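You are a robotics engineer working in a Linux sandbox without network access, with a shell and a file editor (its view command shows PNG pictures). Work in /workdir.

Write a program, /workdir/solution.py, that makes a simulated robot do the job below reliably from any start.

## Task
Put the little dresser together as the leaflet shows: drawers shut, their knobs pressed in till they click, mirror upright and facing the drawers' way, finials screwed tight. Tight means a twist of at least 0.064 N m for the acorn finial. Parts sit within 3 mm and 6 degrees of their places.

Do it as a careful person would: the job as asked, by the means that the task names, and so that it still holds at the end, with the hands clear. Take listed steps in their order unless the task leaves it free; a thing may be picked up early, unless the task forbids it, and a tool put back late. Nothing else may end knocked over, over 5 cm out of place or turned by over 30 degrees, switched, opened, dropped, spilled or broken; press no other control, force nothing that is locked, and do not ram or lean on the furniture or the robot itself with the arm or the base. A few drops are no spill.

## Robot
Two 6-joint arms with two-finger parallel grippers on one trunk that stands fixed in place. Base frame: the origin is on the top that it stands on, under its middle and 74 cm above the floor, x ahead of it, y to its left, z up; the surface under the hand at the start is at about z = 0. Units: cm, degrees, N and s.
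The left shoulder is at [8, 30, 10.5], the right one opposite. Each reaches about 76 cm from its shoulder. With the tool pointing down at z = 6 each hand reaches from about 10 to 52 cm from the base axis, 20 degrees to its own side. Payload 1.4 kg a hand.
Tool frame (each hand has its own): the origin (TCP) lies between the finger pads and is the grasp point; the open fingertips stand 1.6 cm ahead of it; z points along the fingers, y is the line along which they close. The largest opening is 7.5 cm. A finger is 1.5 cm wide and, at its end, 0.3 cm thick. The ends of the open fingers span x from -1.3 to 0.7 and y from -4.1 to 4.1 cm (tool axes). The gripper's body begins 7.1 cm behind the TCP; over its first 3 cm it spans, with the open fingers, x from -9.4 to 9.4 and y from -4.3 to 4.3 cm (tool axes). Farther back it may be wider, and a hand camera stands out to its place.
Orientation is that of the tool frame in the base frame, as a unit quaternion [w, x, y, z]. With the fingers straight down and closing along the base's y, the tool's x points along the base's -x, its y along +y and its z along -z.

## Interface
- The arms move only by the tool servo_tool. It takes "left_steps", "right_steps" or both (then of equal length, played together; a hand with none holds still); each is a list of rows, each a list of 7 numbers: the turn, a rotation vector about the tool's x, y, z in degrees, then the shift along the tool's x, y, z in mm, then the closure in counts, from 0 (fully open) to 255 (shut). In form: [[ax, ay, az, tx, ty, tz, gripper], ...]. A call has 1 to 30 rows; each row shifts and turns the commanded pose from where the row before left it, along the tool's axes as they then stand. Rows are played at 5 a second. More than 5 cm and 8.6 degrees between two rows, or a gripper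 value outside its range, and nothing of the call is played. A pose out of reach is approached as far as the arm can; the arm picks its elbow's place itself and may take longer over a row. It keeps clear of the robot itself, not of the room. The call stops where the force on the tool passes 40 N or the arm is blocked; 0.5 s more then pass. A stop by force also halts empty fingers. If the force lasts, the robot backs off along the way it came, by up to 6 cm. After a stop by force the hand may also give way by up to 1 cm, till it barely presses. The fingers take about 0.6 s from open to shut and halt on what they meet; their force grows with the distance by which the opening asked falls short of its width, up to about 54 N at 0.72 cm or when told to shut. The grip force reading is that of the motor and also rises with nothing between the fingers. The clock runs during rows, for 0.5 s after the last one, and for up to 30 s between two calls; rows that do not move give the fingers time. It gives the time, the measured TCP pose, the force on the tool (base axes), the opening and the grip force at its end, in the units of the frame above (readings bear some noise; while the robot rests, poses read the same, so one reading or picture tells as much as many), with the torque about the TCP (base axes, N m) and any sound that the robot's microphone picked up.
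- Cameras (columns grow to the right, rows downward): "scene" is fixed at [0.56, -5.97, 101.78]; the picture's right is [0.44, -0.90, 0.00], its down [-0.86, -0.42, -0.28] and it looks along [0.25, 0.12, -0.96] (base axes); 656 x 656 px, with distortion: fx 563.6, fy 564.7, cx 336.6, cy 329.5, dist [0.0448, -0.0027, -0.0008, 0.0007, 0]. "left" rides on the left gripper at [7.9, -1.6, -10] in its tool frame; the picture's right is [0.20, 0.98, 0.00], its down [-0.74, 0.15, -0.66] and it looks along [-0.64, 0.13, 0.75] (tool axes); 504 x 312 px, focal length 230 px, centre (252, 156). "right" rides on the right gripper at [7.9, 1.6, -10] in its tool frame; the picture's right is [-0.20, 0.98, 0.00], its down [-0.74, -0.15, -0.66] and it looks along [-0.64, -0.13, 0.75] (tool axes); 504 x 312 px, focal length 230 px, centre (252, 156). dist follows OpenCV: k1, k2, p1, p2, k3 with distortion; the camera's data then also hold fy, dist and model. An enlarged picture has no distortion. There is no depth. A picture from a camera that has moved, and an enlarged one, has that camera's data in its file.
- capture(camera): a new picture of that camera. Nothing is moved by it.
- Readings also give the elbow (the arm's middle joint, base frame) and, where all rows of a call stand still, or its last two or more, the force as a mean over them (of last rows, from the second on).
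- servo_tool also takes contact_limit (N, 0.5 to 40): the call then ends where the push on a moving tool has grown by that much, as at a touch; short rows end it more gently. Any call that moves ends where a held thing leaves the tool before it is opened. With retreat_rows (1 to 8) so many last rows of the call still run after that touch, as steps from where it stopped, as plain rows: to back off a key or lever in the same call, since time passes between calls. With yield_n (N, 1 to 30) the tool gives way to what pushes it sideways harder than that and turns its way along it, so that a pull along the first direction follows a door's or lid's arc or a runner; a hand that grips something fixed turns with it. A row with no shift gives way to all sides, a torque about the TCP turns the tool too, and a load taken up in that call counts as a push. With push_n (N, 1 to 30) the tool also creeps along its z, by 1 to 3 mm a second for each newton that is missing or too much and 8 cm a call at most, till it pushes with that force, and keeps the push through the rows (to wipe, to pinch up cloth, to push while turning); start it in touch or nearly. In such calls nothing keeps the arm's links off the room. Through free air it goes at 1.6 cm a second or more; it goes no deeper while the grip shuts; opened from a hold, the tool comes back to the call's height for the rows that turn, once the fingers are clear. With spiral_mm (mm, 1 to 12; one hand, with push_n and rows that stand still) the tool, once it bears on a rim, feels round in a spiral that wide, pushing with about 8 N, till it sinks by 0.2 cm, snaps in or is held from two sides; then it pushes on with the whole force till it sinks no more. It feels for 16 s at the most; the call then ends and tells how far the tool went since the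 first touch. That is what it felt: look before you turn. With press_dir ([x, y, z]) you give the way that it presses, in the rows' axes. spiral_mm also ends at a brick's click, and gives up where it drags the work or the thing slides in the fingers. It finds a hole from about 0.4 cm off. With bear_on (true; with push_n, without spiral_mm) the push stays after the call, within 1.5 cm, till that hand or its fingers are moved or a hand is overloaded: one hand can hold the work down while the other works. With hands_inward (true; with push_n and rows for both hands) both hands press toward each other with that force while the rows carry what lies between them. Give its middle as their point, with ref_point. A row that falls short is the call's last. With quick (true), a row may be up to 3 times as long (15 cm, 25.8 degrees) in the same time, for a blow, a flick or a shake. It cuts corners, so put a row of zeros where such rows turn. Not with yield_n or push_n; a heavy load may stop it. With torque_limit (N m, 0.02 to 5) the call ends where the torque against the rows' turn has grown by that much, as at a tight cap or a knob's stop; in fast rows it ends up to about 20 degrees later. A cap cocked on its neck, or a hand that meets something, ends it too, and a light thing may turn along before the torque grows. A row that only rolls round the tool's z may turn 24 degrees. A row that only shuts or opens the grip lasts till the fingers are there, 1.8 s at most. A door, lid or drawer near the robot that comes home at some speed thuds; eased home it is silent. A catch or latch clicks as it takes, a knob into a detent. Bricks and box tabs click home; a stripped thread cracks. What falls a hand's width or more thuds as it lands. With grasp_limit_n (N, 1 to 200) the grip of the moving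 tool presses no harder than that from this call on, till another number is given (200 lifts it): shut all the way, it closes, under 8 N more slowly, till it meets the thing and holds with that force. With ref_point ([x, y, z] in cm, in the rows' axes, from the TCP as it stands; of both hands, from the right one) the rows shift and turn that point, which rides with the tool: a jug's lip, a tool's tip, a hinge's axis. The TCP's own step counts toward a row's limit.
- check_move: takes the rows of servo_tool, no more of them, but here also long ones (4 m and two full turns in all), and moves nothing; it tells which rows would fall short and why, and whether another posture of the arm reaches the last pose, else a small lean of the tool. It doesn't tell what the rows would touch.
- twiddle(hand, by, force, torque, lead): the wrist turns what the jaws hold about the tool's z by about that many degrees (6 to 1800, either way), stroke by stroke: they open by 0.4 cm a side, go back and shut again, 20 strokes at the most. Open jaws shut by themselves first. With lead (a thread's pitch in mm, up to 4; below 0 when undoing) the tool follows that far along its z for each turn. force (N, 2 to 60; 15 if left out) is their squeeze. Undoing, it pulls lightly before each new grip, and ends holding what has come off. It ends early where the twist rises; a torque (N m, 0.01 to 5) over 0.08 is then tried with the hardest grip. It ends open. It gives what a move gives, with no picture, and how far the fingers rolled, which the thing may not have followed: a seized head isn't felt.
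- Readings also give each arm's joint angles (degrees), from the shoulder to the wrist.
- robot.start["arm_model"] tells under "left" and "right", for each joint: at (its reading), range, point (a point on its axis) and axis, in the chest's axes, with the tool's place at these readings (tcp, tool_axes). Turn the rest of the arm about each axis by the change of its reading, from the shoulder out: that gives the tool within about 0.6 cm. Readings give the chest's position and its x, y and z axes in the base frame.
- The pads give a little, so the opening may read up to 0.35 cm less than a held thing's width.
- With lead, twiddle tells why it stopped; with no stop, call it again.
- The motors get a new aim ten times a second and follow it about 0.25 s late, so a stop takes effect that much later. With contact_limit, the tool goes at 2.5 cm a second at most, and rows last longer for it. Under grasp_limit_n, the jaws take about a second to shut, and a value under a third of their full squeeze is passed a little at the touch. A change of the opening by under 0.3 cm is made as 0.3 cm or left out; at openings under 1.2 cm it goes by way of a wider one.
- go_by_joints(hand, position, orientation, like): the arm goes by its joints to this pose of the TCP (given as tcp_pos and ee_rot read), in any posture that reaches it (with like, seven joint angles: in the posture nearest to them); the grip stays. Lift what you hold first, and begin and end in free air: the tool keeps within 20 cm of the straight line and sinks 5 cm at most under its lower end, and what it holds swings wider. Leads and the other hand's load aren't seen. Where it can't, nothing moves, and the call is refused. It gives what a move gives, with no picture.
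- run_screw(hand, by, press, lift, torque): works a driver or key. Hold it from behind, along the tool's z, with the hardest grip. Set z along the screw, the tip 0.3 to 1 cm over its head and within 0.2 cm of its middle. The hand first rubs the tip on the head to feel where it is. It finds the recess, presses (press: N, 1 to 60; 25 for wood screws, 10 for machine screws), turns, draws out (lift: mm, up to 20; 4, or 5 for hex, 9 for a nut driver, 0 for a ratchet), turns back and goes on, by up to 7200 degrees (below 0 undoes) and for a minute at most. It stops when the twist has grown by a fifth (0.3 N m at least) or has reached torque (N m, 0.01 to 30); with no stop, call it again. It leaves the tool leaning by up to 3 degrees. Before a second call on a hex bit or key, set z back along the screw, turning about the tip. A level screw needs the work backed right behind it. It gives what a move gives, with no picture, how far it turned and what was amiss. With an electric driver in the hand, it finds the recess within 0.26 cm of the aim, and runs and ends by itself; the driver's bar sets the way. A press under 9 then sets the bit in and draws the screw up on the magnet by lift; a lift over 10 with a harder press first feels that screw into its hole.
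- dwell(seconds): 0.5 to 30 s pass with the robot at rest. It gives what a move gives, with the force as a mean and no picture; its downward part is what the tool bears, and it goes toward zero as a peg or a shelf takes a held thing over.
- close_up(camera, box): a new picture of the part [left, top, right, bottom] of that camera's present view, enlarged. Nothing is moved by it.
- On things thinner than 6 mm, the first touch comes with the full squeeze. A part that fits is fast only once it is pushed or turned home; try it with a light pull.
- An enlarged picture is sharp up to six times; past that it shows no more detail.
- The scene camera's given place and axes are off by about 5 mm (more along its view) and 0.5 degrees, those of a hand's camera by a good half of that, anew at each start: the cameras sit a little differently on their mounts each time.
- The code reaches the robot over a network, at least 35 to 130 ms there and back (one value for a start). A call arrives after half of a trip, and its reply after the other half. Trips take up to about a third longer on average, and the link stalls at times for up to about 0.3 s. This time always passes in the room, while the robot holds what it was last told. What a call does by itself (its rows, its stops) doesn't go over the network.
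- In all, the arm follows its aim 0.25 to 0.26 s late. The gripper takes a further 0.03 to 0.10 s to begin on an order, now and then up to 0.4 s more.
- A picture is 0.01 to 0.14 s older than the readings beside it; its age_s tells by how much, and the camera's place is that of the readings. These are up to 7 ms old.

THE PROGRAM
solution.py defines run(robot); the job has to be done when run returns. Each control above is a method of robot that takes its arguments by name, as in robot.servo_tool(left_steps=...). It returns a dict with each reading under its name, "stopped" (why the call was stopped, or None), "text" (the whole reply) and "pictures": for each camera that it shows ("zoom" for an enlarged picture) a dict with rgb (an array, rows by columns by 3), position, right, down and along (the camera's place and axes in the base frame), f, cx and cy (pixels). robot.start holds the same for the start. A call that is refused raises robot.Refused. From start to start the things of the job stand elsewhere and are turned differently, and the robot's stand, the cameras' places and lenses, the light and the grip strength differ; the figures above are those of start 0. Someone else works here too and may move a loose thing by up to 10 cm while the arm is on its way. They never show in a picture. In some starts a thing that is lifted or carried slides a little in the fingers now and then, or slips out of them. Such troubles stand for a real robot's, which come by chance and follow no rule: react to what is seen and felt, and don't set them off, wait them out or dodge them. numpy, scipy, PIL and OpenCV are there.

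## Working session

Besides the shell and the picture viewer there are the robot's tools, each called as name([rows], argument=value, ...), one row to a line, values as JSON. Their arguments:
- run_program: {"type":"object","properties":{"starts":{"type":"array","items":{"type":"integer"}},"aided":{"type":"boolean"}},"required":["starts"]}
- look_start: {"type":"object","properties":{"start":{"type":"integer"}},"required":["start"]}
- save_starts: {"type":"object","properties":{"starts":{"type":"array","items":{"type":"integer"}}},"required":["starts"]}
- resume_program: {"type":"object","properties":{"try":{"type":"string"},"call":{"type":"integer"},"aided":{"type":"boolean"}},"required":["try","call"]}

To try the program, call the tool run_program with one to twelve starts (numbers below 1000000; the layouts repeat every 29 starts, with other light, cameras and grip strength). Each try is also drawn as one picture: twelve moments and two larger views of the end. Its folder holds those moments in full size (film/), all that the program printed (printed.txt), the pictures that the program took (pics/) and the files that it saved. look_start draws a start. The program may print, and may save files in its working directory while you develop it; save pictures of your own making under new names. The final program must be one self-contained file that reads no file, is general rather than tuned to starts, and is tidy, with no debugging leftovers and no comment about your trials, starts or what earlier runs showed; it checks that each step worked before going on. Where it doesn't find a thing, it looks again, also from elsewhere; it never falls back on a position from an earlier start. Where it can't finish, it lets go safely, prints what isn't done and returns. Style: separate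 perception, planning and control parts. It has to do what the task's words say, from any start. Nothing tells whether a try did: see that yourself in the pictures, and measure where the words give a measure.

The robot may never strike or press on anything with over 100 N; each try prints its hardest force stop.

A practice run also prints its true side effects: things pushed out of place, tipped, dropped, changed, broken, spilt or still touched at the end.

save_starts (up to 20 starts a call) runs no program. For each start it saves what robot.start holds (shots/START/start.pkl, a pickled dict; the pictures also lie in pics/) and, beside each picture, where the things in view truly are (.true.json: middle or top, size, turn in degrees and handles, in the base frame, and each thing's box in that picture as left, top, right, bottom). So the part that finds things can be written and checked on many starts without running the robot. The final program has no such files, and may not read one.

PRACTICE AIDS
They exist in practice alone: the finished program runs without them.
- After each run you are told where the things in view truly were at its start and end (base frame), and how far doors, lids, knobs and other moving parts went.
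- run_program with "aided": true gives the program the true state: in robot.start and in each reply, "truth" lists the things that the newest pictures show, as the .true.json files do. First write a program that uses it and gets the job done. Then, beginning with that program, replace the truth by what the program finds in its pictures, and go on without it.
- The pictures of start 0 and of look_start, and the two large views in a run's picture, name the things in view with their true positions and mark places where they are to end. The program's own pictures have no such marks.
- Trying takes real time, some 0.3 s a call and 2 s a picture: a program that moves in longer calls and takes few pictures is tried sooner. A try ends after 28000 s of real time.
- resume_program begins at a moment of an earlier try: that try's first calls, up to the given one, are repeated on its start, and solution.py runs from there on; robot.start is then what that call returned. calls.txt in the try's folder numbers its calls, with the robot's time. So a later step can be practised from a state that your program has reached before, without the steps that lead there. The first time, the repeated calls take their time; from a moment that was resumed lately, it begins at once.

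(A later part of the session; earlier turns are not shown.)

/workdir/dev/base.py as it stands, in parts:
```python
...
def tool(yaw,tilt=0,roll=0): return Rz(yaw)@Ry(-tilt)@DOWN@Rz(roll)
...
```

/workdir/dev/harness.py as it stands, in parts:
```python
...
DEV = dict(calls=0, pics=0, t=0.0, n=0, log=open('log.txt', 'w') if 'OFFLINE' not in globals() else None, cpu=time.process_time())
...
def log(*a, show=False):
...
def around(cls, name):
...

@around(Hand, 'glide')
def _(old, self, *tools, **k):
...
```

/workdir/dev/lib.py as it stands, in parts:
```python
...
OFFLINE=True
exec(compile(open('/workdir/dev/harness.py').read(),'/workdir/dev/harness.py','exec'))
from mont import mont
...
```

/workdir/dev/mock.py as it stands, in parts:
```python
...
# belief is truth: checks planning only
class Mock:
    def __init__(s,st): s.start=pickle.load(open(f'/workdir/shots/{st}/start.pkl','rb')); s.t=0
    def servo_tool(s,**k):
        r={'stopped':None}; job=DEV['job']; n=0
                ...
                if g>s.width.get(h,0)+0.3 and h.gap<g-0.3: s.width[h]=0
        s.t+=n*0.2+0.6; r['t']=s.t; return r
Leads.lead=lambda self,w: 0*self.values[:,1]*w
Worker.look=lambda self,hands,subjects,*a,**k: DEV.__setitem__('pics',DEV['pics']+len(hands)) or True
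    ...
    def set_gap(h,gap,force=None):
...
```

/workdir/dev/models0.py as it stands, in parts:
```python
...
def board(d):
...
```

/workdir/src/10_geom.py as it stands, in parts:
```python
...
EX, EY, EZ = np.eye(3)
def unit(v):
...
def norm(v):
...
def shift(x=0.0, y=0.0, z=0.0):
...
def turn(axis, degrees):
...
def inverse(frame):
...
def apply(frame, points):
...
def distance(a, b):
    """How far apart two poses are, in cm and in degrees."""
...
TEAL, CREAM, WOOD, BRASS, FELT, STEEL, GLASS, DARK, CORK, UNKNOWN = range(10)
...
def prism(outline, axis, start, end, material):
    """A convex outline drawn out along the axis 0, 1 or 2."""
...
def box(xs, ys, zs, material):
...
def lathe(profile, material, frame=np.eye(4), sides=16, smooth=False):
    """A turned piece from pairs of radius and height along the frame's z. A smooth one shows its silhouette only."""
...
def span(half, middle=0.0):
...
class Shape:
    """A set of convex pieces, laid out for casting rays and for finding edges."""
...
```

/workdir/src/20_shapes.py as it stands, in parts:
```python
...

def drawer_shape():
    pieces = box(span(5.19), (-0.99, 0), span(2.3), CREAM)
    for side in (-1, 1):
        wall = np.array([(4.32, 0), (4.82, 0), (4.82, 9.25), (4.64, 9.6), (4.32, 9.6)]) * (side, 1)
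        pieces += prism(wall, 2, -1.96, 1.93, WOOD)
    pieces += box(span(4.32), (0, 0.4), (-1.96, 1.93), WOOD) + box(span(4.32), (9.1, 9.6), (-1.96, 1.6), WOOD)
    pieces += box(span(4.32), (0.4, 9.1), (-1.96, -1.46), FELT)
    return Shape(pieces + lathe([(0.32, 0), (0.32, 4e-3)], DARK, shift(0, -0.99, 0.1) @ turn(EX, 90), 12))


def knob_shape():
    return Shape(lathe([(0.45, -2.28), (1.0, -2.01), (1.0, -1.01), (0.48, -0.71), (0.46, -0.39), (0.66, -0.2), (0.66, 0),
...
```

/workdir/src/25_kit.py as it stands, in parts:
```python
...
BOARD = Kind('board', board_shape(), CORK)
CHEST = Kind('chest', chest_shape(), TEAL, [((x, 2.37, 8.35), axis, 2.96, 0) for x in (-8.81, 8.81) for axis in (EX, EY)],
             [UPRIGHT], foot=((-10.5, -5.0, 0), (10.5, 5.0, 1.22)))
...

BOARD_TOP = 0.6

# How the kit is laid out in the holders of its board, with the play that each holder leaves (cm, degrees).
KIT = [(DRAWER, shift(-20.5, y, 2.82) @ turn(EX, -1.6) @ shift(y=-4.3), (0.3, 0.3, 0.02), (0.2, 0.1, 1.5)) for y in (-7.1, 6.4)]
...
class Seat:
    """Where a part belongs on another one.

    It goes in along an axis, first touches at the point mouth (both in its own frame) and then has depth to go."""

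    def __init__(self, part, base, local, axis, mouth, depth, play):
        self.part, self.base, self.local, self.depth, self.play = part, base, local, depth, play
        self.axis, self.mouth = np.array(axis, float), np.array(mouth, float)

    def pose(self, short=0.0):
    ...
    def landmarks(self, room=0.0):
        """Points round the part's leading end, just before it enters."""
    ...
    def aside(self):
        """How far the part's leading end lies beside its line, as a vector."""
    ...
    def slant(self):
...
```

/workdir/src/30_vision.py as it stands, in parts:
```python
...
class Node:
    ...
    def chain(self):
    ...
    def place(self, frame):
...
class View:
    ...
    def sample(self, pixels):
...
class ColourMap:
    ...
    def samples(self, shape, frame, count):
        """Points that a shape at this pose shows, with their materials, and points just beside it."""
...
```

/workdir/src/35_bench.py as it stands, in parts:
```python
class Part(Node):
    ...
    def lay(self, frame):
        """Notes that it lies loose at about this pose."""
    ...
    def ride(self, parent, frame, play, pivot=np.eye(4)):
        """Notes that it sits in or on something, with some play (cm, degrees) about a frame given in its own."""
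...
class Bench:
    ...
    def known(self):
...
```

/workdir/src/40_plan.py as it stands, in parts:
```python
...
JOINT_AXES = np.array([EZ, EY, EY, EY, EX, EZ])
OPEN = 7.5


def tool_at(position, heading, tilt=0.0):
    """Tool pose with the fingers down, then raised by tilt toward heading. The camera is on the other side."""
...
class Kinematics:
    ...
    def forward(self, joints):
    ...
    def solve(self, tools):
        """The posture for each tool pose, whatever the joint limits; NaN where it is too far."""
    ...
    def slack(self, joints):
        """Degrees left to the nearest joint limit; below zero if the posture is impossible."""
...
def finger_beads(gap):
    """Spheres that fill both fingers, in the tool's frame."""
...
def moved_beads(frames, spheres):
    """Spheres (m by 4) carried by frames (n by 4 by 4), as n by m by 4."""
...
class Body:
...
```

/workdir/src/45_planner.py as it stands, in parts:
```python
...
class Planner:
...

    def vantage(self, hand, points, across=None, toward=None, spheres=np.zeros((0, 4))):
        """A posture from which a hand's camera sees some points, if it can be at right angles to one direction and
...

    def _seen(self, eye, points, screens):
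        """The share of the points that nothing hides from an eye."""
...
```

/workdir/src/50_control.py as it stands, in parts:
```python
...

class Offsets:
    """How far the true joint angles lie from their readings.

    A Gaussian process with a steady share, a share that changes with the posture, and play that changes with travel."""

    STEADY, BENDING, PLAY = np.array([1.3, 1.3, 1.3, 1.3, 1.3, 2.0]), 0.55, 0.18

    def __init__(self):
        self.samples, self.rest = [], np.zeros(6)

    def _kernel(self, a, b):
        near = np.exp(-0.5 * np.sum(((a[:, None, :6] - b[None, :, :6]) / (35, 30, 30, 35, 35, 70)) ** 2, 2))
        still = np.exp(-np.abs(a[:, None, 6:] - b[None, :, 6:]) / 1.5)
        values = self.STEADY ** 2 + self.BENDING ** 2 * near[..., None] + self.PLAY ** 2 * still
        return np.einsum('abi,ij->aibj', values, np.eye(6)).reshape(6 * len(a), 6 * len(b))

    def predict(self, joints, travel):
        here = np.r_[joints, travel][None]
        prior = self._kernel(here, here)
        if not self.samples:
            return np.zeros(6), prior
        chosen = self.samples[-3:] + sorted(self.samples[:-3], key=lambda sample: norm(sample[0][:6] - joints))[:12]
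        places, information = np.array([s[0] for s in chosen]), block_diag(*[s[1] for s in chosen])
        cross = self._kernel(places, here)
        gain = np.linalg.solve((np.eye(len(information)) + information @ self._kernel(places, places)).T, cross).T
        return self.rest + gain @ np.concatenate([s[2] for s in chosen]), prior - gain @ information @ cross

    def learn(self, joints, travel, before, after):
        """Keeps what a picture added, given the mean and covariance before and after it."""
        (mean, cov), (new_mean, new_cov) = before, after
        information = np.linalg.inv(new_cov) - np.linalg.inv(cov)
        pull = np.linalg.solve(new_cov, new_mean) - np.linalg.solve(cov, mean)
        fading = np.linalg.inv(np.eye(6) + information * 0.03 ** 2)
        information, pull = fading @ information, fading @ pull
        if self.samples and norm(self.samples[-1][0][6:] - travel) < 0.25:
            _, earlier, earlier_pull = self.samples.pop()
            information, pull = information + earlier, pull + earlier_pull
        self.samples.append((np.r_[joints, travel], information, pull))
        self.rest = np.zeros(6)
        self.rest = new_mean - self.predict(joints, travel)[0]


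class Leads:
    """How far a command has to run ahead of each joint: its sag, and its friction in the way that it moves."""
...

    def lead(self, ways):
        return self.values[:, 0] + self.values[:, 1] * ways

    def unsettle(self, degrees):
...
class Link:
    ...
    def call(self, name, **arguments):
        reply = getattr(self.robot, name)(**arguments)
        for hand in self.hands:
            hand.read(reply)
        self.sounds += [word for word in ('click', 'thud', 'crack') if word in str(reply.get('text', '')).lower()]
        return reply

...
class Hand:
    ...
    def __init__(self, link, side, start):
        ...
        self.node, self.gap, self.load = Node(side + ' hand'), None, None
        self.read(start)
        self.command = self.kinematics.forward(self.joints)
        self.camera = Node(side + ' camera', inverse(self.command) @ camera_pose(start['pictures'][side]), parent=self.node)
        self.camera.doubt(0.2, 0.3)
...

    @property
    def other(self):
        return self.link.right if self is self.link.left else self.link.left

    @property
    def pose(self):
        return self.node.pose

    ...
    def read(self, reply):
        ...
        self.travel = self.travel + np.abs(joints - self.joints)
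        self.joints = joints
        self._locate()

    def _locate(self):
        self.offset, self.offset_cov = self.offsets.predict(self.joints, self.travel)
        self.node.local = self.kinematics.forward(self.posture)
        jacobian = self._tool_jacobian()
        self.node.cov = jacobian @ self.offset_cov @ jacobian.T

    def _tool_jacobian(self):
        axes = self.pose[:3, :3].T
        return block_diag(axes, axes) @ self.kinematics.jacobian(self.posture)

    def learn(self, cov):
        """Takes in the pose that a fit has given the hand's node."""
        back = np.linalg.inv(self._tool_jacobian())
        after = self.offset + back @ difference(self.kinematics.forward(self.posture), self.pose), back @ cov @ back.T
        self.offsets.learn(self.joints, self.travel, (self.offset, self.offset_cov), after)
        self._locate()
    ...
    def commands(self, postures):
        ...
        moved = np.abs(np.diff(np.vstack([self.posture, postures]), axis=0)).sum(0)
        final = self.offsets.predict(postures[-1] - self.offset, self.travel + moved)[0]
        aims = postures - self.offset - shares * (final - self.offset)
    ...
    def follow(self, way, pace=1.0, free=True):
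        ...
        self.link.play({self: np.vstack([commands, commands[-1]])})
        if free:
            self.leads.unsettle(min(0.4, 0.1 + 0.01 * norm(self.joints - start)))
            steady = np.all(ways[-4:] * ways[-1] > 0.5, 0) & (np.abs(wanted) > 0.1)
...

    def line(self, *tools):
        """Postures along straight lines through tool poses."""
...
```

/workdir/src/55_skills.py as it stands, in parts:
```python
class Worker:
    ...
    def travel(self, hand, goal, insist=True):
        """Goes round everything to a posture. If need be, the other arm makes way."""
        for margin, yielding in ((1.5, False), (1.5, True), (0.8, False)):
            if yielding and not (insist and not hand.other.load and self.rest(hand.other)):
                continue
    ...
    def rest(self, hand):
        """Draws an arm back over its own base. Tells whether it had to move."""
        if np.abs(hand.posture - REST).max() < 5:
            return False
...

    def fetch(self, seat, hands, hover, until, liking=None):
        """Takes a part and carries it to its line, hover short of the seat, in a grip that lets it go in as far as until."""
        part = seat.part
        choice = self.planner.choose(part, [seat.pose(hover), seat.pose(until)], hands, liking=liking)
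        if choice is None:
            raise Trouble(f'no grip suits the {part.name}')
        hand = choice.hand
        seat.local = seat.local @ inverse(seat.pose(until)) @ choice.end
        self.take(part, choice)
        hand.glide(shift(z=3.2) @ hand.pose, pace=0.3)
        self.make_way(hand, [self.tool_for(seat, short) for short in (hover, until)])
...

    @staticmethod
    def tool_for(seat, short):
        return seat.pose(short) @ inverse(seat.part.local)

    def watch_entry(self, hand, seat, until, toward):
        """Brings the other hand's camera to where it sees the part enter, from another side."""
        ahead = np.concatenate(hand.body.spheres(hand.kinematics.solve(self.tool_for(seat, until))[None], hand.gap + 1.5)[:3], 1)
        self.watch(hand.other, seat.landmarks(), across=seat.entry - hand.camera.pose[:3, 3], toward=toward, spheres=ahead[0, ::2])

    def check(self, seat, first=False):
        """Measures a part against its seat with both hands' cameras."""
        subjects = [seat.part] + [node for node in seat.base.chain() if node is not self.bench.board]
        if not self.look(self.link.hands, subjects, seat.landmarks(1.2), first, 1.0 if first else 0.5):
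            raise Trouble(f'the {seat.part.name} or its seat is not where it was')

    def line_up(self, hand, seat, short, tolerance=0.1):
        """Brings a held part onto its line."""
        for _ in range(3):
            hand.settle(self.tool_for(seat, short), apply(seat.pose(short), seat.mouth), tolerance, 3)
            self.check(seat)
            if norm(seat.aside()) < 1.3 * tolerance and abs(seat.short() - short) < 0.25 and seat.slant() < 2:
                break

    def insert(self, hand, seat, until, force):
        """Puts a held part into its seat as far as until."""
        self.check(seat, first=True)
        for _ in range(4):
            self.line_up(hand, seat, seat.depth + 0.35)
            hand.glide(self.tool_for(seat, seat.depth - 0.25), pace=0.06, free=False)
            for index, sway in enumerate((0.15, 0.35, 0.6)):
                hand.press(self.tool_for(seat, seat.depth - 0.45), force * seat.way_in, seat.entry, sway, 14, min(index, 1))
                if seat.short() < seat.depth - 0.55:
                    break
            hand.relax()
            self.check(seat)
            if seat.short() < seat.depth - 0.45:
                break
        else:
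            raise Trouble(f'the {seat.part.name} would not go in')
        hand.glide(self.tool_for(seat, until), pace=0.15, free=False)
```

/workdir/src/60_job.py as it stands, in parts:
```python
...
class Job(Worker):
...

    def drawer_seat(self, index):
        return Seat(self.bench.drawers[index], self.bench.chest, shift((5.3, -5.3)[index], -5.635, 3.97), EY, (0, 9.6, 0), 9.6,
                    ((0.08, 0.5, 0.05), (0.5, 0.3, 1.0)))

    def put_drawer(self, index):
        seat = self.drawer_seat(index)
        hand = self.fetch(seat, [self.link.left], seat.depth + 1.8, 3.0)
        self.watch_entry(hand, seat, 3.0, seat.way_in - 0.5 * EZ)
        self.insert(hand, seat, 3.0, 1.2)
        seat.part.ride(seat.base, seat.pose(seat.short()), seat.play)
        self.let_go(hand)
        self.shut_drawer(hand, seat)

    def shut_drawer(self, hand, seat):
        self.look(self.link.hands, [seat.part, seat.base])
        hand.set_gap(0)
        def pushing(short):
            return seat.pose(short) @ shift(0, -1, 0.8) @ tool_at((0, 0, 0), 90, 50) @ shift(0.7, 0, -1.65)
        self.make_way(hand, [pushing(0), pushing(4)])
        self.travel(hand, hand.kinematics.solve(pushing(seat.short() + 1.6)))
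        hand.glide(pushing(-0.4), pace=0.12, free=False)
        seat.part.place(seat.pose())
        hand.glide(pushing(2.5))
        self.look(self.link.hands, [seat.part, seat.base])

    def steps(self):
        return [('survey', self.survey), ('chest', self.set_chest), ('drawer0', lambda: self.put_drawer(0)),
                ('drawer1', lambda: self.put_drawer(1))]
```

View /workdir/dev/m.png

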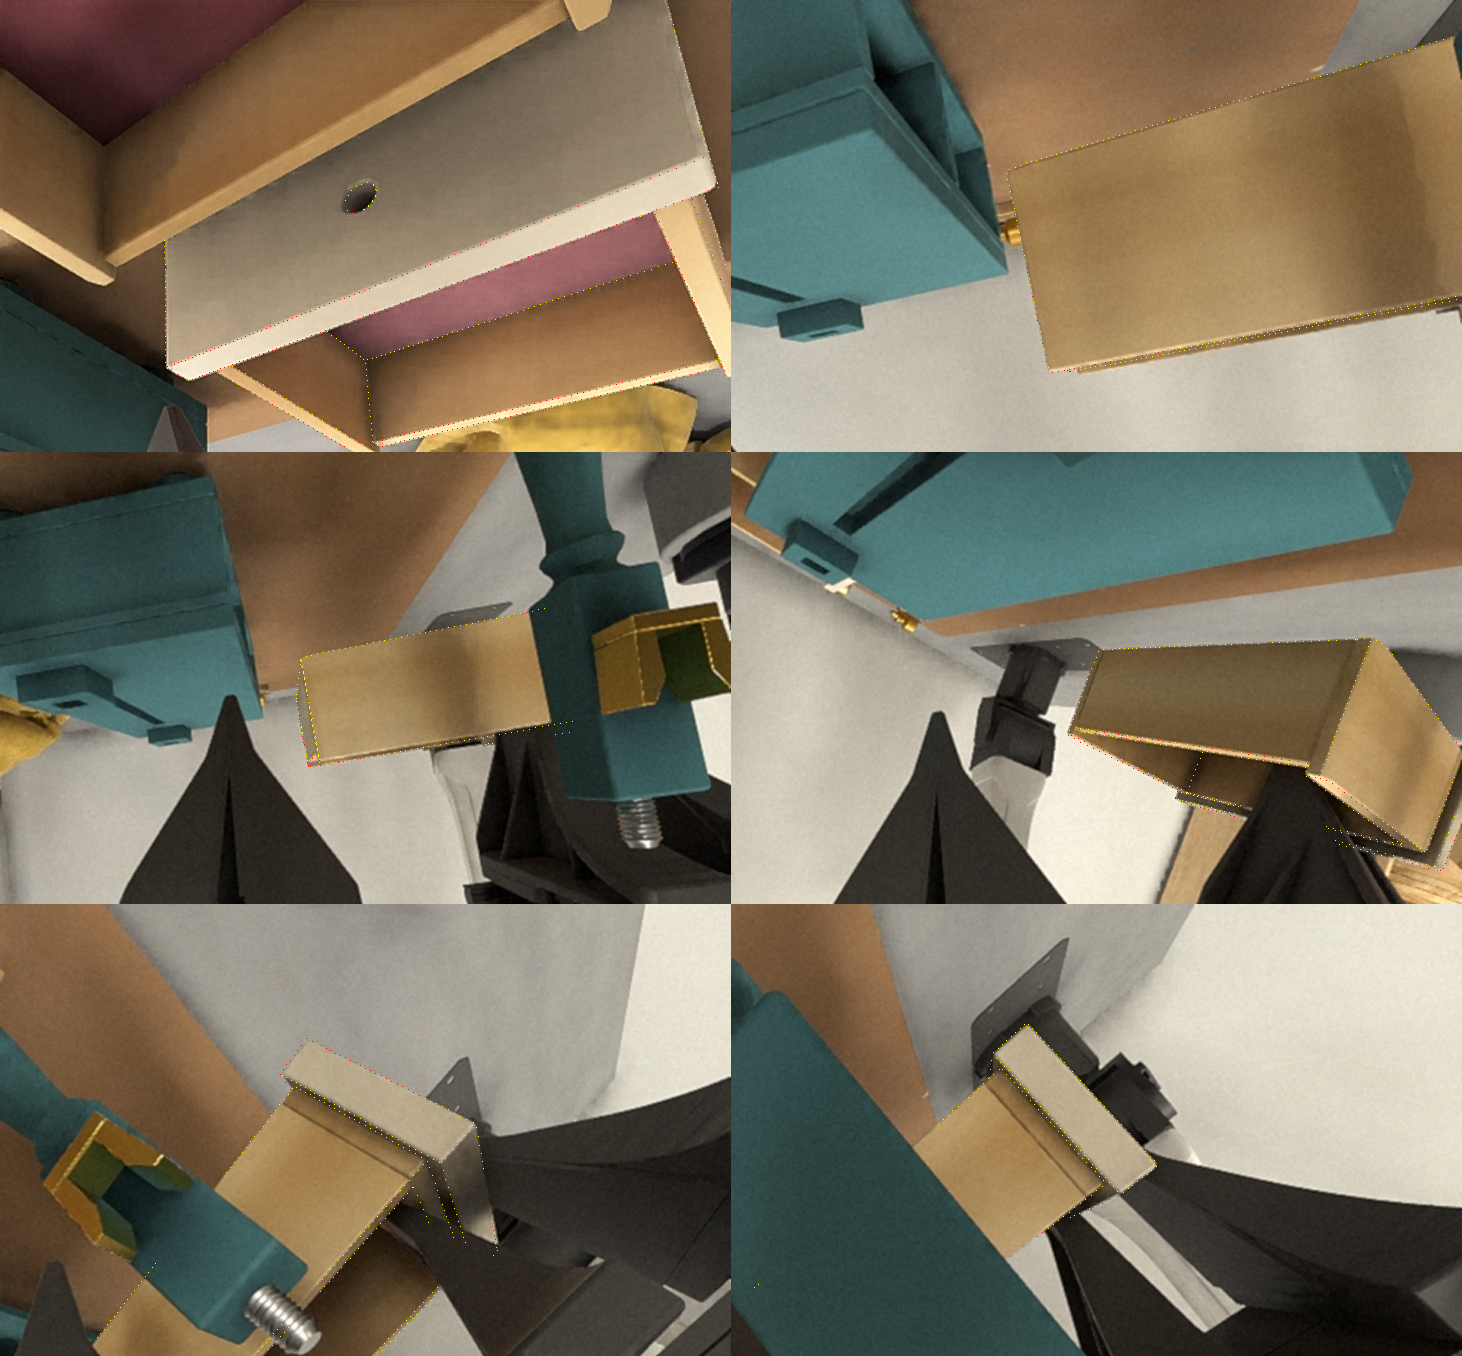

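```bash
cd /workdir; python3 - <<'E'
def sub(f,a,b,n=1):
    s=open(f).read(); assert s.count(a)>=1,(f,a); assert n!=1 or s.count(a)==1,(f,a,s.count(a)); open(f,'w').write(s.replace(a,b))
f='src/20_shapes.py'
s=open(f).read(); a=s.index('def drawer_shape'); b=s.index('def knob_shape')
open(f,'w').write(s[:a]+'''def drawer_shape():
    pieces = box(span(5.19), (-0.99, 0), span(2.31), CREAM)
    for side in (-1, 1):
        wall = np.array([(4.33, 0), (4.83, 0), (4.83, 9.29), (4.655, 9.63), (4.33, 9.63)]) * (side, 1)
        pieces += prism(wall, 2, -1.97, 1.92, WOOD)
    pieces += box(span(4.33), (0, 0.5), (-1.97, 1.92), WOOD) + box(span(4.33), (9.12, 9.63), (-1.97, 1.57), WOOD)
    pieces += box(span(4.33), (0.5, 9.12), (-1.97, -1.48), FELT)
    return Shape(pieces + lathe([(0.325, 0), (0.325, 4e-3)], DARK, shift(0, -0.99, 0.1) @ turn(EX, 90), 12))


'''+s[b:])
f='src/50_control.py'
s=open(f).read(); a=s.index('class Offsets'); b=s.index('class Leads')
open(f,'w').write(s[:a]+'''class Offsets:
    """How far the true joint angles lie from their readings, for a state of posture, travel and push (3 by 6).

    A Gaussian process: one share is steady, one changes with the posture, one with travel and one with the push."""

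    STEADY, BENDING, PLAY, GIVE = np.array([1.3, 1.3, 1.3, 1.3, 1.3, 2.0]), 0.55, 0.18, 0.07

    def __init__(self):
        self.samples, self.rest = [], np.zeros(6)

    def _kernel(self, a, b):
        apart = a[:, None] - b[None]
        near = np.exp(-0.5 * np.sum((apart[:, :, 0] / (35, 30, 30, 35, 35, 70)) ** 2, 2))
        values = self.STEADY ** 2 + self.BENDING ** 2 * near[..., None] + self.PLAY ** 2 * np.exp(-np.abs(apart[:, :, 1]) / 1.5)
        values += self.GIVE ** 2 * a[:, None, 2] * b[None, :, 2] * np.exp(-np.abs(apart[:, :, 2]) / 6)
        return np.einsum('abi,ij->aibj', values, np.eye(6)).reshape(6 * len(a), 6 * len(b))

    def predict(self, state):
        mean, prior = self.rest - self.GIVE * state[2], self._kernel(state[None], state[None])
        if not self.samples:
            return mean, prior
        chosen = self.samples[-3:] + sorted(self.samples[:-3], key=lambda sample: norm(sample[0][::2] - state[::2]))[:12]
        states, information = np.array([s[0] for s in chosen]), block_diag(*[s[1] for s in chosen])
        cross = self._kernel(states, state[None])
        gain = np.linalg.solve((np.eye(len(information)) + information @ self._kernel(states, states)).T, cross).T
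        return mean + gain @ np.concatenate([s[2] for s in chosen]), prior - gain @ information @ cross

    def learn(self, state, before, after):
        """Keeps what a picture added, given the mean and covariance before and after it."""
        (mean, cov), (new_mean, new_cov) = before, after
        information = np.linalg.inv(new_cov) - np.linalg.inv(cov)
        pull = np.linalg.solve(new_cov, new_mean) - np.linalg.solve(cov, mean) + information @ (self.GIVE * state[2])
        fading = np.linalg.inv(np.eye(6) + information * 0.03 ** 2)
        information, pull = fading @ information, fading @ pull
        if self.samples and norm(self.samples[-1][0] - state) < 0.3:
            _, earlier, earlier_pull = self.samples.pop()
            information, pull = information + earlier, pull + earlier_pull
        self.samples.append((state, information, pull))
        self.rest = np.zeros(6)
        self.rest = new_mean - self.predict(state)[0]


'''+s[b:])
sub(f,"""        self.read(start)
        self.command = self.kinematics.forward(self.joints)
""","""        self.command, self.bracing = self.kinematics.forward(self.joints), None
        self.read(start)
""")
sub(f,"""        self.joints = joints
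        self._locate()

    def _locate(self):
        self.offset, self.offset_cov = self.offsets.predict(self.joints, self.travel)
""","""        self.joints = joints
        self._locate()

    @property
    def push(self):
        \"\"\"By how much each joint's command leads beyond what friction explains.\"\"\"
        lead = np.nan_to_num(self.kinematics.solve(self.command) - self.joints - self.leads.lead(0))
        return lead - np.clip(lead, -self.leads.friction, self.leads.friction)

    @property
    def state(self):
        return np.array([self.joints, self.travel, self.push])

    def _locate(self):
        self.offset, self.offset_cov = self.offsets.predict(self.state)
""")
sub(f,"self.offsets.learn(self.joints, self.travel, (self.offset","self.offsets.learn(self.state, (self.offset")
sub(f,"final = self.offsets.predict(postures[-1] - self.offset, self.travel + moved)[0]","final = self.offsets.predict(np.array([postures[-1] - self.offset, self.travel + moved, self.push]))[0]")
sub(f,"""    def lead(self, ways):
        return self.values[:, 0] + self.values[:, 1] * ways
""","""    @property
    def friction(self):
        return self.values[:, 1]

    def lead(self, ways):
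        return self.values[:, 0] + self.friction * ways
""")
sub(f,"""        if free:
            self.leads.unsettle(""","""        if free and np.abs(self.push).max() > 0.9:
            self._aim_anew()
        if free:
            self.leads.unsettle(""")
sub(f,"""    def line(self, *tools):""","""    def _aim_anew(self):
        \"\"\"Gives the command as a whole pose, for the robot may have changed it on the way.\"\"\"
        orientation = np.roll(Rotation.from_matrix(self.command[:3, :3]).as_quat(), 1)
        self.link.call('go_by_joints', hand=self.side, position=self.command[:3, 3].tolist(), orientation=orientation.tolist())
        if np.abs(self.push).max() > 2.5:
            self.relax()
            raise Trouble(f'something holds the {self.side} arm back')

    def line(self, *tools):""")
sub(f,"""        reply = getattr(self.robot, name)(**arguments)
""","""        try:
            reply = getattr(self.robot, name)(**arguments)
        except self.robot.Refused as refusal:
            raise Trouble(f'{name} was refused: {refusal}') from refusal
""")

f='src/45_planner.py'
s=open(f).read(); a=s.index('    def vantage'); b=s.index('    def _seen')
open(f,'w').write(s[:a]+'''    def vantage(self, hand, points, spheres=np.zeros((0, 4)), **wishes):
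        """A posture, clear of some spheres, from which a hand's camera sees some points; or None."""
        target, kinematics = np.mean(points, 0), hand.kinematics
        bearing = np.degrees(np.arctan2(*(target - kinematics.points[0])[1::-1]))
        turns = np.array([turn(EZ, bearing + heading) @ turn(EX, lean) @ tool_at((0, 0, 0), 0, tilt)
                          for heading in range(-120, 121, 15) for lean in (-30, 0, 30) for tilt in range(-30, 61, 15)])
        spots = apply(hand.camera.local, [far * unit((right, down, 1)) for far in (18, 22, 27, 34)
                                          for right in (-0.5, 0, 0.5) for down in (-0.38, -0.15)])
        tools = np.repeat(turns, len(spots), 0)
        tools[:, :3, 3] = target - np.einsum('nab,mb->nma', turns[:, :3, :3], spots).reshape(-1, 3)
        joints = np.vstack([hand.posture, kinematics.solve(tools)])
        moves = np.abs(joints - hand.posture).max(1)
        return self._best_view(hand, self.room(hand), joints, 0.15 * (moves < 0.1) - moves / 300, points, spheres, **wishes)

    def brace(self, hand, seat, spheres):
        """A posture in which a hand's shut fingers bear on the chest's top behind a seat, and its camera sees that seat."""
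        chest = self.bench.chest
        line = apply(inverse(chest.pose), seat.entry)[0]
        spots = [(line + aside, y, CHEST_TOP) for aside in (0, -2.5, 2.5, -5, 5) for y in (-3.5, -1.5, 0.3, 4.0)
                 if abs(line + aside) < (10 if y < -1 else 6)]
        turns = [turn(EZ, heading) @ turn(EX, lean) @ tool_at((0, 0, 0), 0, tilt) for heading in range(0, 360, 15)
                 for lean in (-20, -10, 0, 10, 20) for tilt in (-20, -10, 0, 10, 20)]
        tools = np.array([chest.pose @ pose(spot) @ turned @ pose(-FINGERTIP) for spot in spots for turned in turns])
        joints = hand.kinematics.solve(tools)
        scores = -0.15 * np.repeat(np.abs(np.array(spots)[:, 0] - line), len(turns)) - 4 * (1 + tools[:, 2, 2])
        scores[hand.kinematics.slack(joints - hand.offset) < 9] = np.nan
        room = self.room(hand, 0.0, touchable=[chest])
        return self._best_view(hand, room, joints, scores, seat.landmarks(), spheres, toward=seat.way_in, blind=2.0)

    def _best_view(self, hand, room, joints, scores, points, spheres, across=None, toward=None, blind=9.0):
        """Of some postures with their scores, the free one with the best view of some points.

        The view is better near, at right angles to across and along toward. Blind is the cost of none at all."""
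        points, kinematics = np.asarray(points), hand.kinematics
        room.others = np.vstack([room.others, spheres])
        usable = (kinematics.slack(joints) > 3) & (np.abs(joints[:, 0]) < 100) & (joints[:, 1] > -35) & np.isfinite(scores)
        usable[usable] = room.roughly(joints[usable]) > 1.8
        joints, scores = joints[usable], scores[usable]
        tools = kinematics.forward(joints)
        cameras = tools @ hand.camera.local
        rays = points.mean(0) - cameras[:, :3, 3]
        far, rays = np.linalg.norm(rays, axis=1), unit(rays)
        local = np.einsum('nab,na->nb', cameras[:, :3, :3], rays)
        outside = (np.abs(local[:, 0]) > 0.75 * local[:, 2]) | (np.abs(local[:, 1] + 0.2 * local[:, 2]) > 0.33 * local[:, 2])
        scores = scores - far / 14 - blind * outside
        scores += (0 if across is None else -1.5 * (rays @ unit(across)) ** 2) + (0 if toward is None else 1.5 * rays @ unit(toward))
        order, best = np.argsort(-scores)[:1500], (-np.inf, None)
        screens, fingers = np.vstack([*hand.other.spheres(), spheres]), finger_beads(room.gap)
        for batch in np.array_split(order, len(order) // 80 + 1):
            if len(batch) and scores[batch[0]] > best[0]:
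                for index in batch[room.clearance(joints[batch]) > 1.6][::2]:
                    if scores[index] > best[0]:
                        hiding = np.vstack([screens, moved_beads(tools[index, None], fingers)[0]])
                        best = max(best, (scores[index] + 2.5 * (self._seen(cameras[index, :3, 3], points, hiding) - 1), index))
        return None if best[1] is None else joints[best[1]]

'''+s[b:])
sub('src/40_plan.py',"OPEN = 7.5\n","OPEN = 7.5\nFINGERTIP = np.array([-0.1, 0.0, 1.7])\n")
sub('src/25_kit.py',"BOARD_TOP = 0.6\n","BOARD_TOP, CHEST_TOP = 0.6, 7.4\n")
sub('src/25_kit.py',"(x, 2.37, 8.35), axis, 2.96, 0) for x in (-8.81, 8.81)","(x, 2.07, 8.35), axis, 2.96, 0) for x in (-8.8, 8.8)")
E
grep -n "roughly" -A5 src/40_plan.py | head -12
```

```text
185:    def roughly(self, joints):
186-        """A quick upper limit to the clearance, from the far corners of the gripper alone."""
187-        corners = np.array([(0, 0, 1.3, 0.3), (8.7, self.body.camera_y, -10.9, 2.0), (-8.3, 0, -6.6, 1.4), (-4.4, 0, -19, 3.5)])
188-        spheres = moved_beads(self.body.kinematics.forward(joints), corners)
189-        return np.minimum(box_gaps(spheres, self.obstacles), bead_gaps(spheres, self.others[::2]))
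190-
```

```bash
cd /workdir; python3 - <<'E'
def sub(f,a,b,n=1):
    s=open(f).read(); assert s.count(a)>=1,(f,a); assert n!=1 or s.count(a)==1,(f,a,s.count(a)); open(f,'w').write(s.replace(a,b))
f='src/25_kit.py'
sub(f,'''    It goes in along an axis, first touches at the point mouth (both in its own frame) and then has depth to go."""

    def __init__(self, part, base, local, axis, mouth, depth, play):
        self.part, self.base, self.local, self.depth, self.play = part, base, local, depth, play
''','''    It goes in along an axis, first touches at the point mouth (both in its own frame) and then has depth to go.
    Once in by catch, it has surely found the opening. In place, it has some play (cm, degrees) about that point."""

    def __init__(self, part, base, local, axis, mouth, depth, catch, play):
        self.part, self.base, self.local, self.depth, self.catch, self.play = part, base, local, depth, catch, play
''')
f='src/55_skills.py'
s=open(f).read(); a=s.index('    def watch_entry')
open(f,'w').write(s[:a]+'''    @staticmethod
    def swept(hand, tools, gap):
        """Spheres that fill an arm at some poses of its tool."""
        joints = hand.kinematics.solve(np.array(tools))
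        return np.concatenate(hand.body.spheres(joints, gap)[:3], 1)[:, ::2].reshape(-1, 4)

    def watch_entry(self, hand, seat, until, toward):
        """Brings the other hand's camera to where it sees the part enter, from another side."""
        ahead = self.swept(hand, [self.tool_for(seat, until)], hand.gap + 1.5)
        self.watch(hand.other, seat.landmarks(), spheres=ahead, across=seat.entry - hand.camera.pose[:3, 3], toward=toward)

    def brace(self, hand, seat, spheres, force):
        """Holds the chest down behind a seat with a hand's shut fingers."""
        self.unbrace(hand)
        if hand.gap > 0.2:
            hand.set_gap(0, 15)
        goal = self.planner.brace(hand, seat, spheres)
        if goal is None:
            raise Trouble('there is no room to hold the chest down')
        local = inverse(self.bench.chest.pose) @ hand.kinematics.forward(goal)
        self.travel(hand, hand.kinematics.solve(shift(z=2.0) @ self.bench.chest.pose @ local), insist=False)
        self.look([hand], [self.bench.chest])
        hand.bracing = self.bench.chest.pose @ local
        hand.glide(hand.bracing, pace=0.12, free=False)
        hand.press(hand.bracing, -force * EZ, apply(hand.bracing, FINGERTIP))

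    @staticmethod
    def unbrace(hand):
        if hand.bracing is not None:
            hand.bracing = None
            hand.relax()
            hand.glide(shift(z=2.0) @ hand.pose, pace=0.3)

    def check(self, seat, first=False):
        """Measures a part against its seat with both hands' cameras."""
        subjects = [seat.part] + [node for node in seat.base.chain() if node is not self.bench.board]
        if not self.look(self.link.hands, subjects, seat.landmarks(1.2), first, 1.0 if first else 0.5):
            raise Trouble(f'the {seat.part.name} or its seat is not where it was')

    def line_up(self, hand, seat, short, tolerance=0.1):
        """Brings a held part onto its line."""
        for _ in range(3):
            hand.settle(self.tool_for(seat, short), apply(seat.pose(short), seat.mouth), tolerance, 3)
            self.check(seat)
            if norm(seat.aside()) < 1.3 * tolerance and abs(seat.short() - short) < 0.25 and seat.slant() < 2:
                break

    def enter(self, hand, seat, force):
        """Lets a held part find its opening, with a light push that sways more and more."""
        self.check(seat, first=True)
        for _ in range(5):
            self.line_up(hand, seat, seat.depth + 0.35)
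            hand.glide(self.tool_for(seat, seat.depth - 0.2), pace=0.06, free=False)
            for index, sway in enumerate((0.15, 0.35, 0.6)):
                hand.press(self.tool_for(seat, seat.depth - seat.catch), force * seat.way_in, seat.entry, sway, 14, min(index, 1))
                if seat.short() < seat.depth - seat.catch - 0.1:
                    break
            self.check(seat)
            hand.relax()
            if seat.short() < seat.depth - seat.catch:
                return
        raise Trouble(f'the {seat.part.name} would not go in')

    def leave(self, hand, seat):
        """Lets go of a part in its seat."""
        seat.part.ride(seat.base, seat.pose(max(seat.short(), 0)), seat.play, pose(seat.mouth))
        self.let_go(hand)
''')
sub(f,'''        if np.abs(hand.posture - REST).max() < 5:''','''        self.unbrace(hand)
        if np.abs(hand.posture - REST).max() < 5:''')
sub(f,'''        """Goes round everything to a posture. If need be, the other arm makes way."""
''','''        """Goes round everything to a posture. If need be, the other arm makes way."""
        self.unbrace(hand)
''')
f='src/60_job.py'
s=open(f).read(); a=s.index('    def drawer_seat')
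open(f,'w').write(s[:a]+'''    def drawer_seat(self, index):
        return Seat(self.bench.drawers[index], self.bench.chest, shift((5.3, -5.3)[index], -5.635, 4.02), EY, (0, 9.63, 0), 9.63,
                    0.8, ((0.06, 0.4, 0.08), (0.5, 0.3, 0.6)))

    def put_drawer(self, index):
        seat = self.drawer_seat(index)
        hand = self.fetch(seat, [self.link.left], seat.depth + 1.8, 3.0)
        ahead = [self.tool_for(seat, 3.0), self.shutting(seat, 0)]
        self.brace(hand.other, seat, self.swept(hand, ahead, 3.0), 14)
        self.enter(hand, seat, 1.5)
        for short in (6.0, 3.0):
            hand.glide(self.tool_for(seat, short), pace=0.15, free=False)
            if seat.short() > short + 0.5:
                hand.press(self.tool_for(seat, short), 1.5 * seat.way_in, seat.entry, 0.3, 14)
                hand.relax()
        self.check(seat)
        if seat.short() > 5:
            raise Trouble('the drawer jams')
        seat.local = shift(z=-0.15) @ seat.local
        self.leave(hand, seat)
        self.shut_drawer(hand, seat)
        self.unbrace(hand.other)

    @staticmethod
    def shutting(seat, short):
        return seat.pose(short) @ shift(0, -1, 1.0) @ tool_at((0, 0, 0), 90, 50) @ shift(0.7, 0, -1.65)

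    def shut_drawer(self, hand, seat):
        self.look(self.link.hands, [seat.part, seat.base])
        hand.set_gap(0, 15)
        self.travel(hand, hand.kinematics.solve(self.shutting(seat, seat.short() + 1.6)))
        hand.glide(self.shutting(seat, -0.1), pace=0.12, free=False)
        hand.press(self.shutting(seat, 0), 3 * seat.way_in, apply(self.shutting(seat, 0), FINGERTIP))
        seat.part.place(seat.pose())
        hand.relax()
        hand.glide(self.shutting(seat, 2.5))
        self.check(seat, first=True)

    def knob_seat(self, index):
        return Seat(self.bench.knobs[index], self.bench.drawers[index], shift(0, -0.99, 0.1) @ turn(EX, -90), EZ, (0, 0, 0.88), 0.88,
                    0.3, ((0.02, 0.02, 0.2), (1.0, 1.0, 0)))

    def put_knob(self, index):
        seat = self.knob_seat(index)
        hand = self.fetch(seat, [self.link.left], seat.depth + 2.0, 0, liking=lambda tool: 2 * tool[:3, 2] @ seat.way_in, grip=54)
        self.brace(hand.other, seat, self.swept(hand, [self.tool_for(seat, 0)], 3.5), 14)
        self.enter(hand, seat, 2.0)
        self.click_in(hand, seat)
        self.leave(hand, seat)
        self.check(seat)
        self.unbrace(hand.other)

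    def click_in(self, hand, seat):
        other, before = hand.other, 0
        self.link.sounds.clear()
        for force in (5, 8, 11, 14, 18, 22, 26, 30):
            holding = -max(14, 0.8 * force) * EZ - 0.5 * force * seat.way_in
            self.link.play({hand: hand.pressing(self.tool_for(seat, 0), force * seat.way_in, seat.entry, since=before / force),
                            other: other.pressing(other.bracing, holding, apply(other.bracing, FINGERTIP), since=0.9)})
            before = force
            self.check(seat)
            log('force', force, self.link.sounds, DEV['reply']['left_force'], DEV['reply']['right_force'])
            if 'click' in self.link.sounds:
                break
        self.link.play({hand: hand.easing(), other: other.easing()})

    def steps(self):
        return [('survey', self.survey), ('chest', self.set_chest), ('drawer0', lambda: self.put_drawer(0)),
                ('drawer1', lambda: self.put_drawer(1)), ('knob0', lambda: self.put_knob(0)), ('knob1', lambda: self.put_knob(1))]
''')
sub('src/55_skills.py',"def fetch(self, seat, hands, hover, until, liking=None):","def fetch(self, seat, hands, hover, until, liking=None, grip=30):")
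sub('src/55_skills.py',"        self.take(part, choice)\n","        self.take(part, choice, grip)\n")
sub('dev/mock.py',"class Mock:\n","class Mock:\n    class Refused(Exception): pass\n")
sub('dev/mock.py',"r['t']=s.t; return r","r['t']=s.t; r.update(left_force=0,right_force=0,text='click'); return r")
sub('dev/harness.py',"@around(Hand, 'glide')","""@around(Hand, '_aim_anew')
def _(old, self):
    b = self.push
    try: old(self)
    finally: log('  AIM ANEW', self.side, b, '->', self.push)

@around(Hand, 'glide')""")
E
cd dev; python3 mock.py -v 0 2>&1 | grep -v glide | cut -c1-200 | tail -70
```

```text
[61 143s] REPLY ['click'] None []
[61 143s]   gap left 0 15 -> 0.0 None
[62 149s] REPLY ['click'] None []
[62 149s]  travel left to [20.75  9.1   5.99] q [-77. -13.  48. -50.  48.  70.] left [-0. -0.  0. -0.  0.  0.] cpu 0.1
[63 155s] REPLY ['click'] None []
[64 157s] REPLY ['click'] None []
[64 157s]   press left [ 3. -0.  0.] () moved [ 0.81 -0.11  0.72] turned [-0.9 -2.5  1.4]
[65 158s] REPLY ['click'] None []
[66 160s] REPLY ['click'] None []
[66 160s]  check drawer in 9.63 aside [-0. -0.  0.] turn [0. 0. 0.]
[67 161s] REPLY ['click'] None []
[68 163s] REPLY ['click'] None []
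[68 163s] == knob0
[68 163s] take knob left z [ 0.71  0.   -0.71] x [-0.71 -0.   -0.71] depth 0.3 score 4.60
[69 164s] REPLY ['click'] None []
[69 164s]   gap left 3.4 None -> 3.4411764705882355 None
[70 170s] REPLY ['click'] None []
[71 174s] REPLY ['click'] None []
[71 174s]  travel left to [30.36 35.3   4.97] q [ 19. -34.  64. -74. -13. -13.] left [-0. -0.  0.  0.  0.  0.] cpu 1.1
[72 176s] REPLY ['click'] None []
[73 177s] REPLY ['click'] None []
[74 178s] REPLY ['click'] None []
[74 178s]   gap left 0 54 -> 1.9 None
[75 181s] REPLY ['click'] None []
[76 186s] REPLY ['click'] None []
[76 186s]  travel right to [ 27.53 -30.    19.32] q [  0. -28.  22. -24.   0.   0.] left [-0.  0. -0.  0.  0.  0.] cpu 0.1
[77 192s] REPLY ['click'] None []
[78 195s] REPLY ['click'] None []
[78 195s]  travel left to [22.38 -1.5   4.68] q [-76.  12.  24. -50.  43.  71.] left [-0. -0.  0.  0.  0.  0.] cpu 0.5
[78 195s]   near limit right [ 39.4  31.6 -33.4  -2.5   0.  -84.4]
[79 200s] REPLY ['click'] None []
[79 200s]  travel right to [33.93 -1.43 11.7 ] q [ 39.  30. -21.  -9.   0. -84.] left [ 0.  0. -0.  0.  0.  0.] cpu 0.1
[80 203s] REPLY ['click'] None []
[81 205s] REPLY ['click'] None []
[81 205s]   press right [ -0.  -0. -14.] () moved [-0.32 -1.69 -3.7 ] turned [-6.4  2.4  0.2]
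[81 205s]  check knob in -2.00 aside [ 0.  0. -0.] turn [-0.  0.  0.]
[82 207s] REPLY ['click'] None []
[82 207s]  check knob in -0.35 aside [ 0.  0. -0.] turn [-0.  0.  0.]
[83 208s] REPLY ['click'] None []
[84 212s] REPLY ['click'] None []
[84 212s]   press left [ 2. -0.  0.] (0.15, 14, 0) moved [0.83 0.03 0.44] turned [-0.4 -1.7  0.9]
[84 212s]  check knob in 1.03 aside [-0.03 -0.    0.45] turn [-0.9 -1.7 -0.4]
[85 213s] REPLY ['click'] None []
[86 215s] REPLY ['click'] None []
[86 215s]  check knob in 2.68 aside [-0.17 -0.    1.14] turn [-2.4 -4.2 -1. ]
[86 215s] force 5 ['click'] 0 0
[87 216s] REPLY ['click'] None []
[88 217s] REPLY ['click'] None []
[89 218s] REPLY ['click'] None []
[89 218s]   gap left 3.5 None -> 3.5294117647058822 None
[90 220s] REPLY ['click'] None []
[90 220s]  check knob in 0.88 aside [0. 0. 0.] turn [0. 0. 0.]
[91 221s] REPLY ['click'] None []
[92 223s] REPLY ['click'] None []
[92 223s] == knob1
[92 223s] FAILED knob1 Trouble('no grip suits the knob')
[92 223s] Traceback (most recent call last):
  File "/workdir/dev/harness.py", line 123, in run
    try: job.attempt(name, step) if hasattr(job, 'attempt') else step()
                                                                 ~~~~^^
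  File "/workdir/src/60_job.py", line 100, in <lambda>
    ('drawer1', lambda: self.put_drawer(1)), ('knob0', lambda: self.put_knob(0)), ('knob1', lambda: self.put_knob(1))]
                                                                                                    ~~~~~~~~~~~~~^^^
  File "/workdir/src/60_job.py", line 76, in put_knob
    hand = self.fetch(seat, [self.link.left], seat.depth + 2.0, 0, liking=lambda tool: 2 * tool[:3, 2] @ seat.way_in, grip=54)
  File "/workdir/src/55_skills.py", line 95, in fetch
    raise Trouble(f'no grip suits the {part.name}')
lib.Trouble: no grip suits the knob

[92 223s] end pics 46 cpu 7 wall 7
```

```bash
cd /workdir; python3 - <<'E'
def sub(f,a,b,n=1):
    s=open(f).read(); assert s.count(a)>=1,(f,a); assert n!=1 or s.count(a)==1,(f,a,s.count(a)); open(f,'w').write(s.replace(a,b))
sub('dev/mock.py',"Leads.lead=lambda","Hand.bending=lambda self,*a: np.zeros(6)\nLeads.lead=lambda")
sub('dev/mock.py',"text='click'); return r","text=''); job.link.sounds.append('click'); return r")
sub('src/45_planner.py',"    def vantage(",'''    def station(self, part, ends, hands):
        """How to move a part to a place from which one of some hands can bring it to its ends; or None."""
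        bench, best = self.bench, (0, None)
        others = [(other.pose, other.kind.boxes) for other in bench.known() if other not in (part, bench.board)]
        places = [bench.board.pose @ home for kind, home, *_ in KIT if kind is part.kind]
        for place in places:
            if box_gaps(moved_beads(place[None], part.kind.beads), others)[0] < 0.5 or distance(place, part.pose)[0] < 1:
                continue
            second = self.choose(part, ends, hands, start=place)
            first = second and self.choose(part, [shift(z=3) @ place, place], self.hands, setting_down=True)
            if first and min(first.score, second.score) > best[0]:
                best = min(first.score, second.score), first
        return best[1]

    def vantage(''')
sub('src/55_skills.py','''        choice = self.planner.choose(part, [seat.pose(hover), seat.pose(until)], hands, liking=liking)
        if choice is None:
            raise Trouble(f'no grip suits the {part.name}')
''','''        ends = [seat.pose(hover), seat.pose(until)]
        choice = self.planner.choose(part, ends, hands, liking=liking)
        if choice is None:
            self.move(part, self.planner.station(part, ends, hands))
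            choice = self.planner.choose(part, ends, hands, liking=liking)
        if choice is None:
            raise Trouble(f'no grip suits the {part.name}')
''')
sub('src/55_skills.py','''    def fetch(''','''    def move(self, part, choice):
        """Takes a part and sets it down elsewhere."""
        if choice is None:
            raise Trouble(f'the {part.name} cannot be brought into reach')
        hand = choice.hand
        self.take(part, choice)
        hand.glide(shift(z=3.2) @ hand.pose, pace=0.3)
        self.make_way(hand, [choice.end @ inverse(part.local)])
        self.travel(hand, hand.kinematics.solve(shift(z=2.5) @ choice.end @ inverse(part.local)))
        if not self.look([hand], [part], part.corners):
            raise Trouble(f'the {part.name} has left the hand')
        hand.settle(shift(z=0.5) @ choice.end @ inverse(part.local), tolerance=0.12)
        hand.glide(shift(z=-0.05) @ choice.end @ inverse(part.local), pace=0.08, free=False)
        part.lay(choice.end)
        self.let_go(hand)

    def fetch(''')
E
cd dev; python3 mock.py 0 1 2 3 4 5 2>&1 | grep -v glide | cut -c1-200 | tail -70
```

```text
0 [136 331s] end pics 62 cpu 7 wall 7
1 [51 126s] FAILED drawer0 Trouble('the drawer would not go in')
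[51 126s] end pics 28 cpu 2 wall 2
2 [53 135s] FAILED drawer0 Trouble('the drawer would not go in')
[53 135s] end pics 28 cpu 2 wall 2
3 [52 131s] FAILED drawer0 Trouble('the drawer would not go in')
[52 131s] end pics 28 cpu 1 wall 1
4 [61 142s] FAILED drawer0 Trouble('the drawer would not go in')
[61 142s] end pics 31 cpu 7 wall 7
5 [124 308s] end pics 59 cpu 7 wall 8
```

```bash
cd /workdir; sed -i 's/hand.press(self.tool_for(seat, seat.depth - seat.catch), force/hand.press(self.tool_for(seat, seat.depth - seat.catch - 0.2), force/' src/55_skills.py; cd dev; (python3 mock.py 0 1 2 3 4 5 6 7 8 9 > /tmp/a.txt 2>&1 &  python3 mock.py 10 11 12 13 14 15 16 17 18 19 > /tmp/b.txt 2>&1; wait); cat /tmp/a.txt /tmp/b.txt | cut -c1-200; cd ..; python3 dev/build.py
```

```text
0 [128 302s] end pics 62 cpu 10 wall 10
1 [128 309s] end pics 62 cpu 8 wall 9
2 [130 310s] end pics 62 cpu 11 wall 11
3 [119 297s] end pics 59 cpu 6 wall 6
4 [127 303s] end pics 62 cpu 14 wall 14
5 [116 279s] end pics 59 cpu 8 wall 8
6 [99 258s] FAILED knob1 Trouble('a pose is out of reach')
[99 258s] end pics 47 cpu 8 wall 8
7 [107 265s] FAILED knob1 Trouble('a pose is out of reach')
[107 265s] end pics 50 cpu 8 wall 8
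8 [97 250s] FAILED knob1 Trouble('a pose is out of reach')
[97 250s] end pics 47 cpu 9 wall 9
9 [70 177s] FAILED knob0 Trouble('the knob cannot be brought into reach')
[70 177s] end pics 33 cpu 2 wall 2
10 [129 308s] end pics 62 cpu 8 wall 8
11 [127 294s] end pics 62 cpu 8 wall 8
12 [139 329s] end pics 65 cpu 9 wall 9
13 [117 288s] end pics 59 cpu 6 wall 6
14 [96 246s] FAILED knob1 Trouble('a pose is out of reach')
[96 246s] end pics 47 cpu 4 wall 4
15 [10 24s] FAILED chest Trouble('a pose is out of reach')
[10 24s] end pics 2 cpu 0 wall 0
16 [96 237s] FAILED knob1 Trouble('a pose is out of reach')
[96 237s] end pics 47 cpu 9 wall 9
17 [128 295s] end pics 62 cpu 7 wall 7
18 [97 243s] FAILED knob1 Trouble('a pose is out of reach')
[97 243s] end pics 47 cpu 8 wall 8
19 [119 297s] end pics 59 cpu 8 wall 8
```

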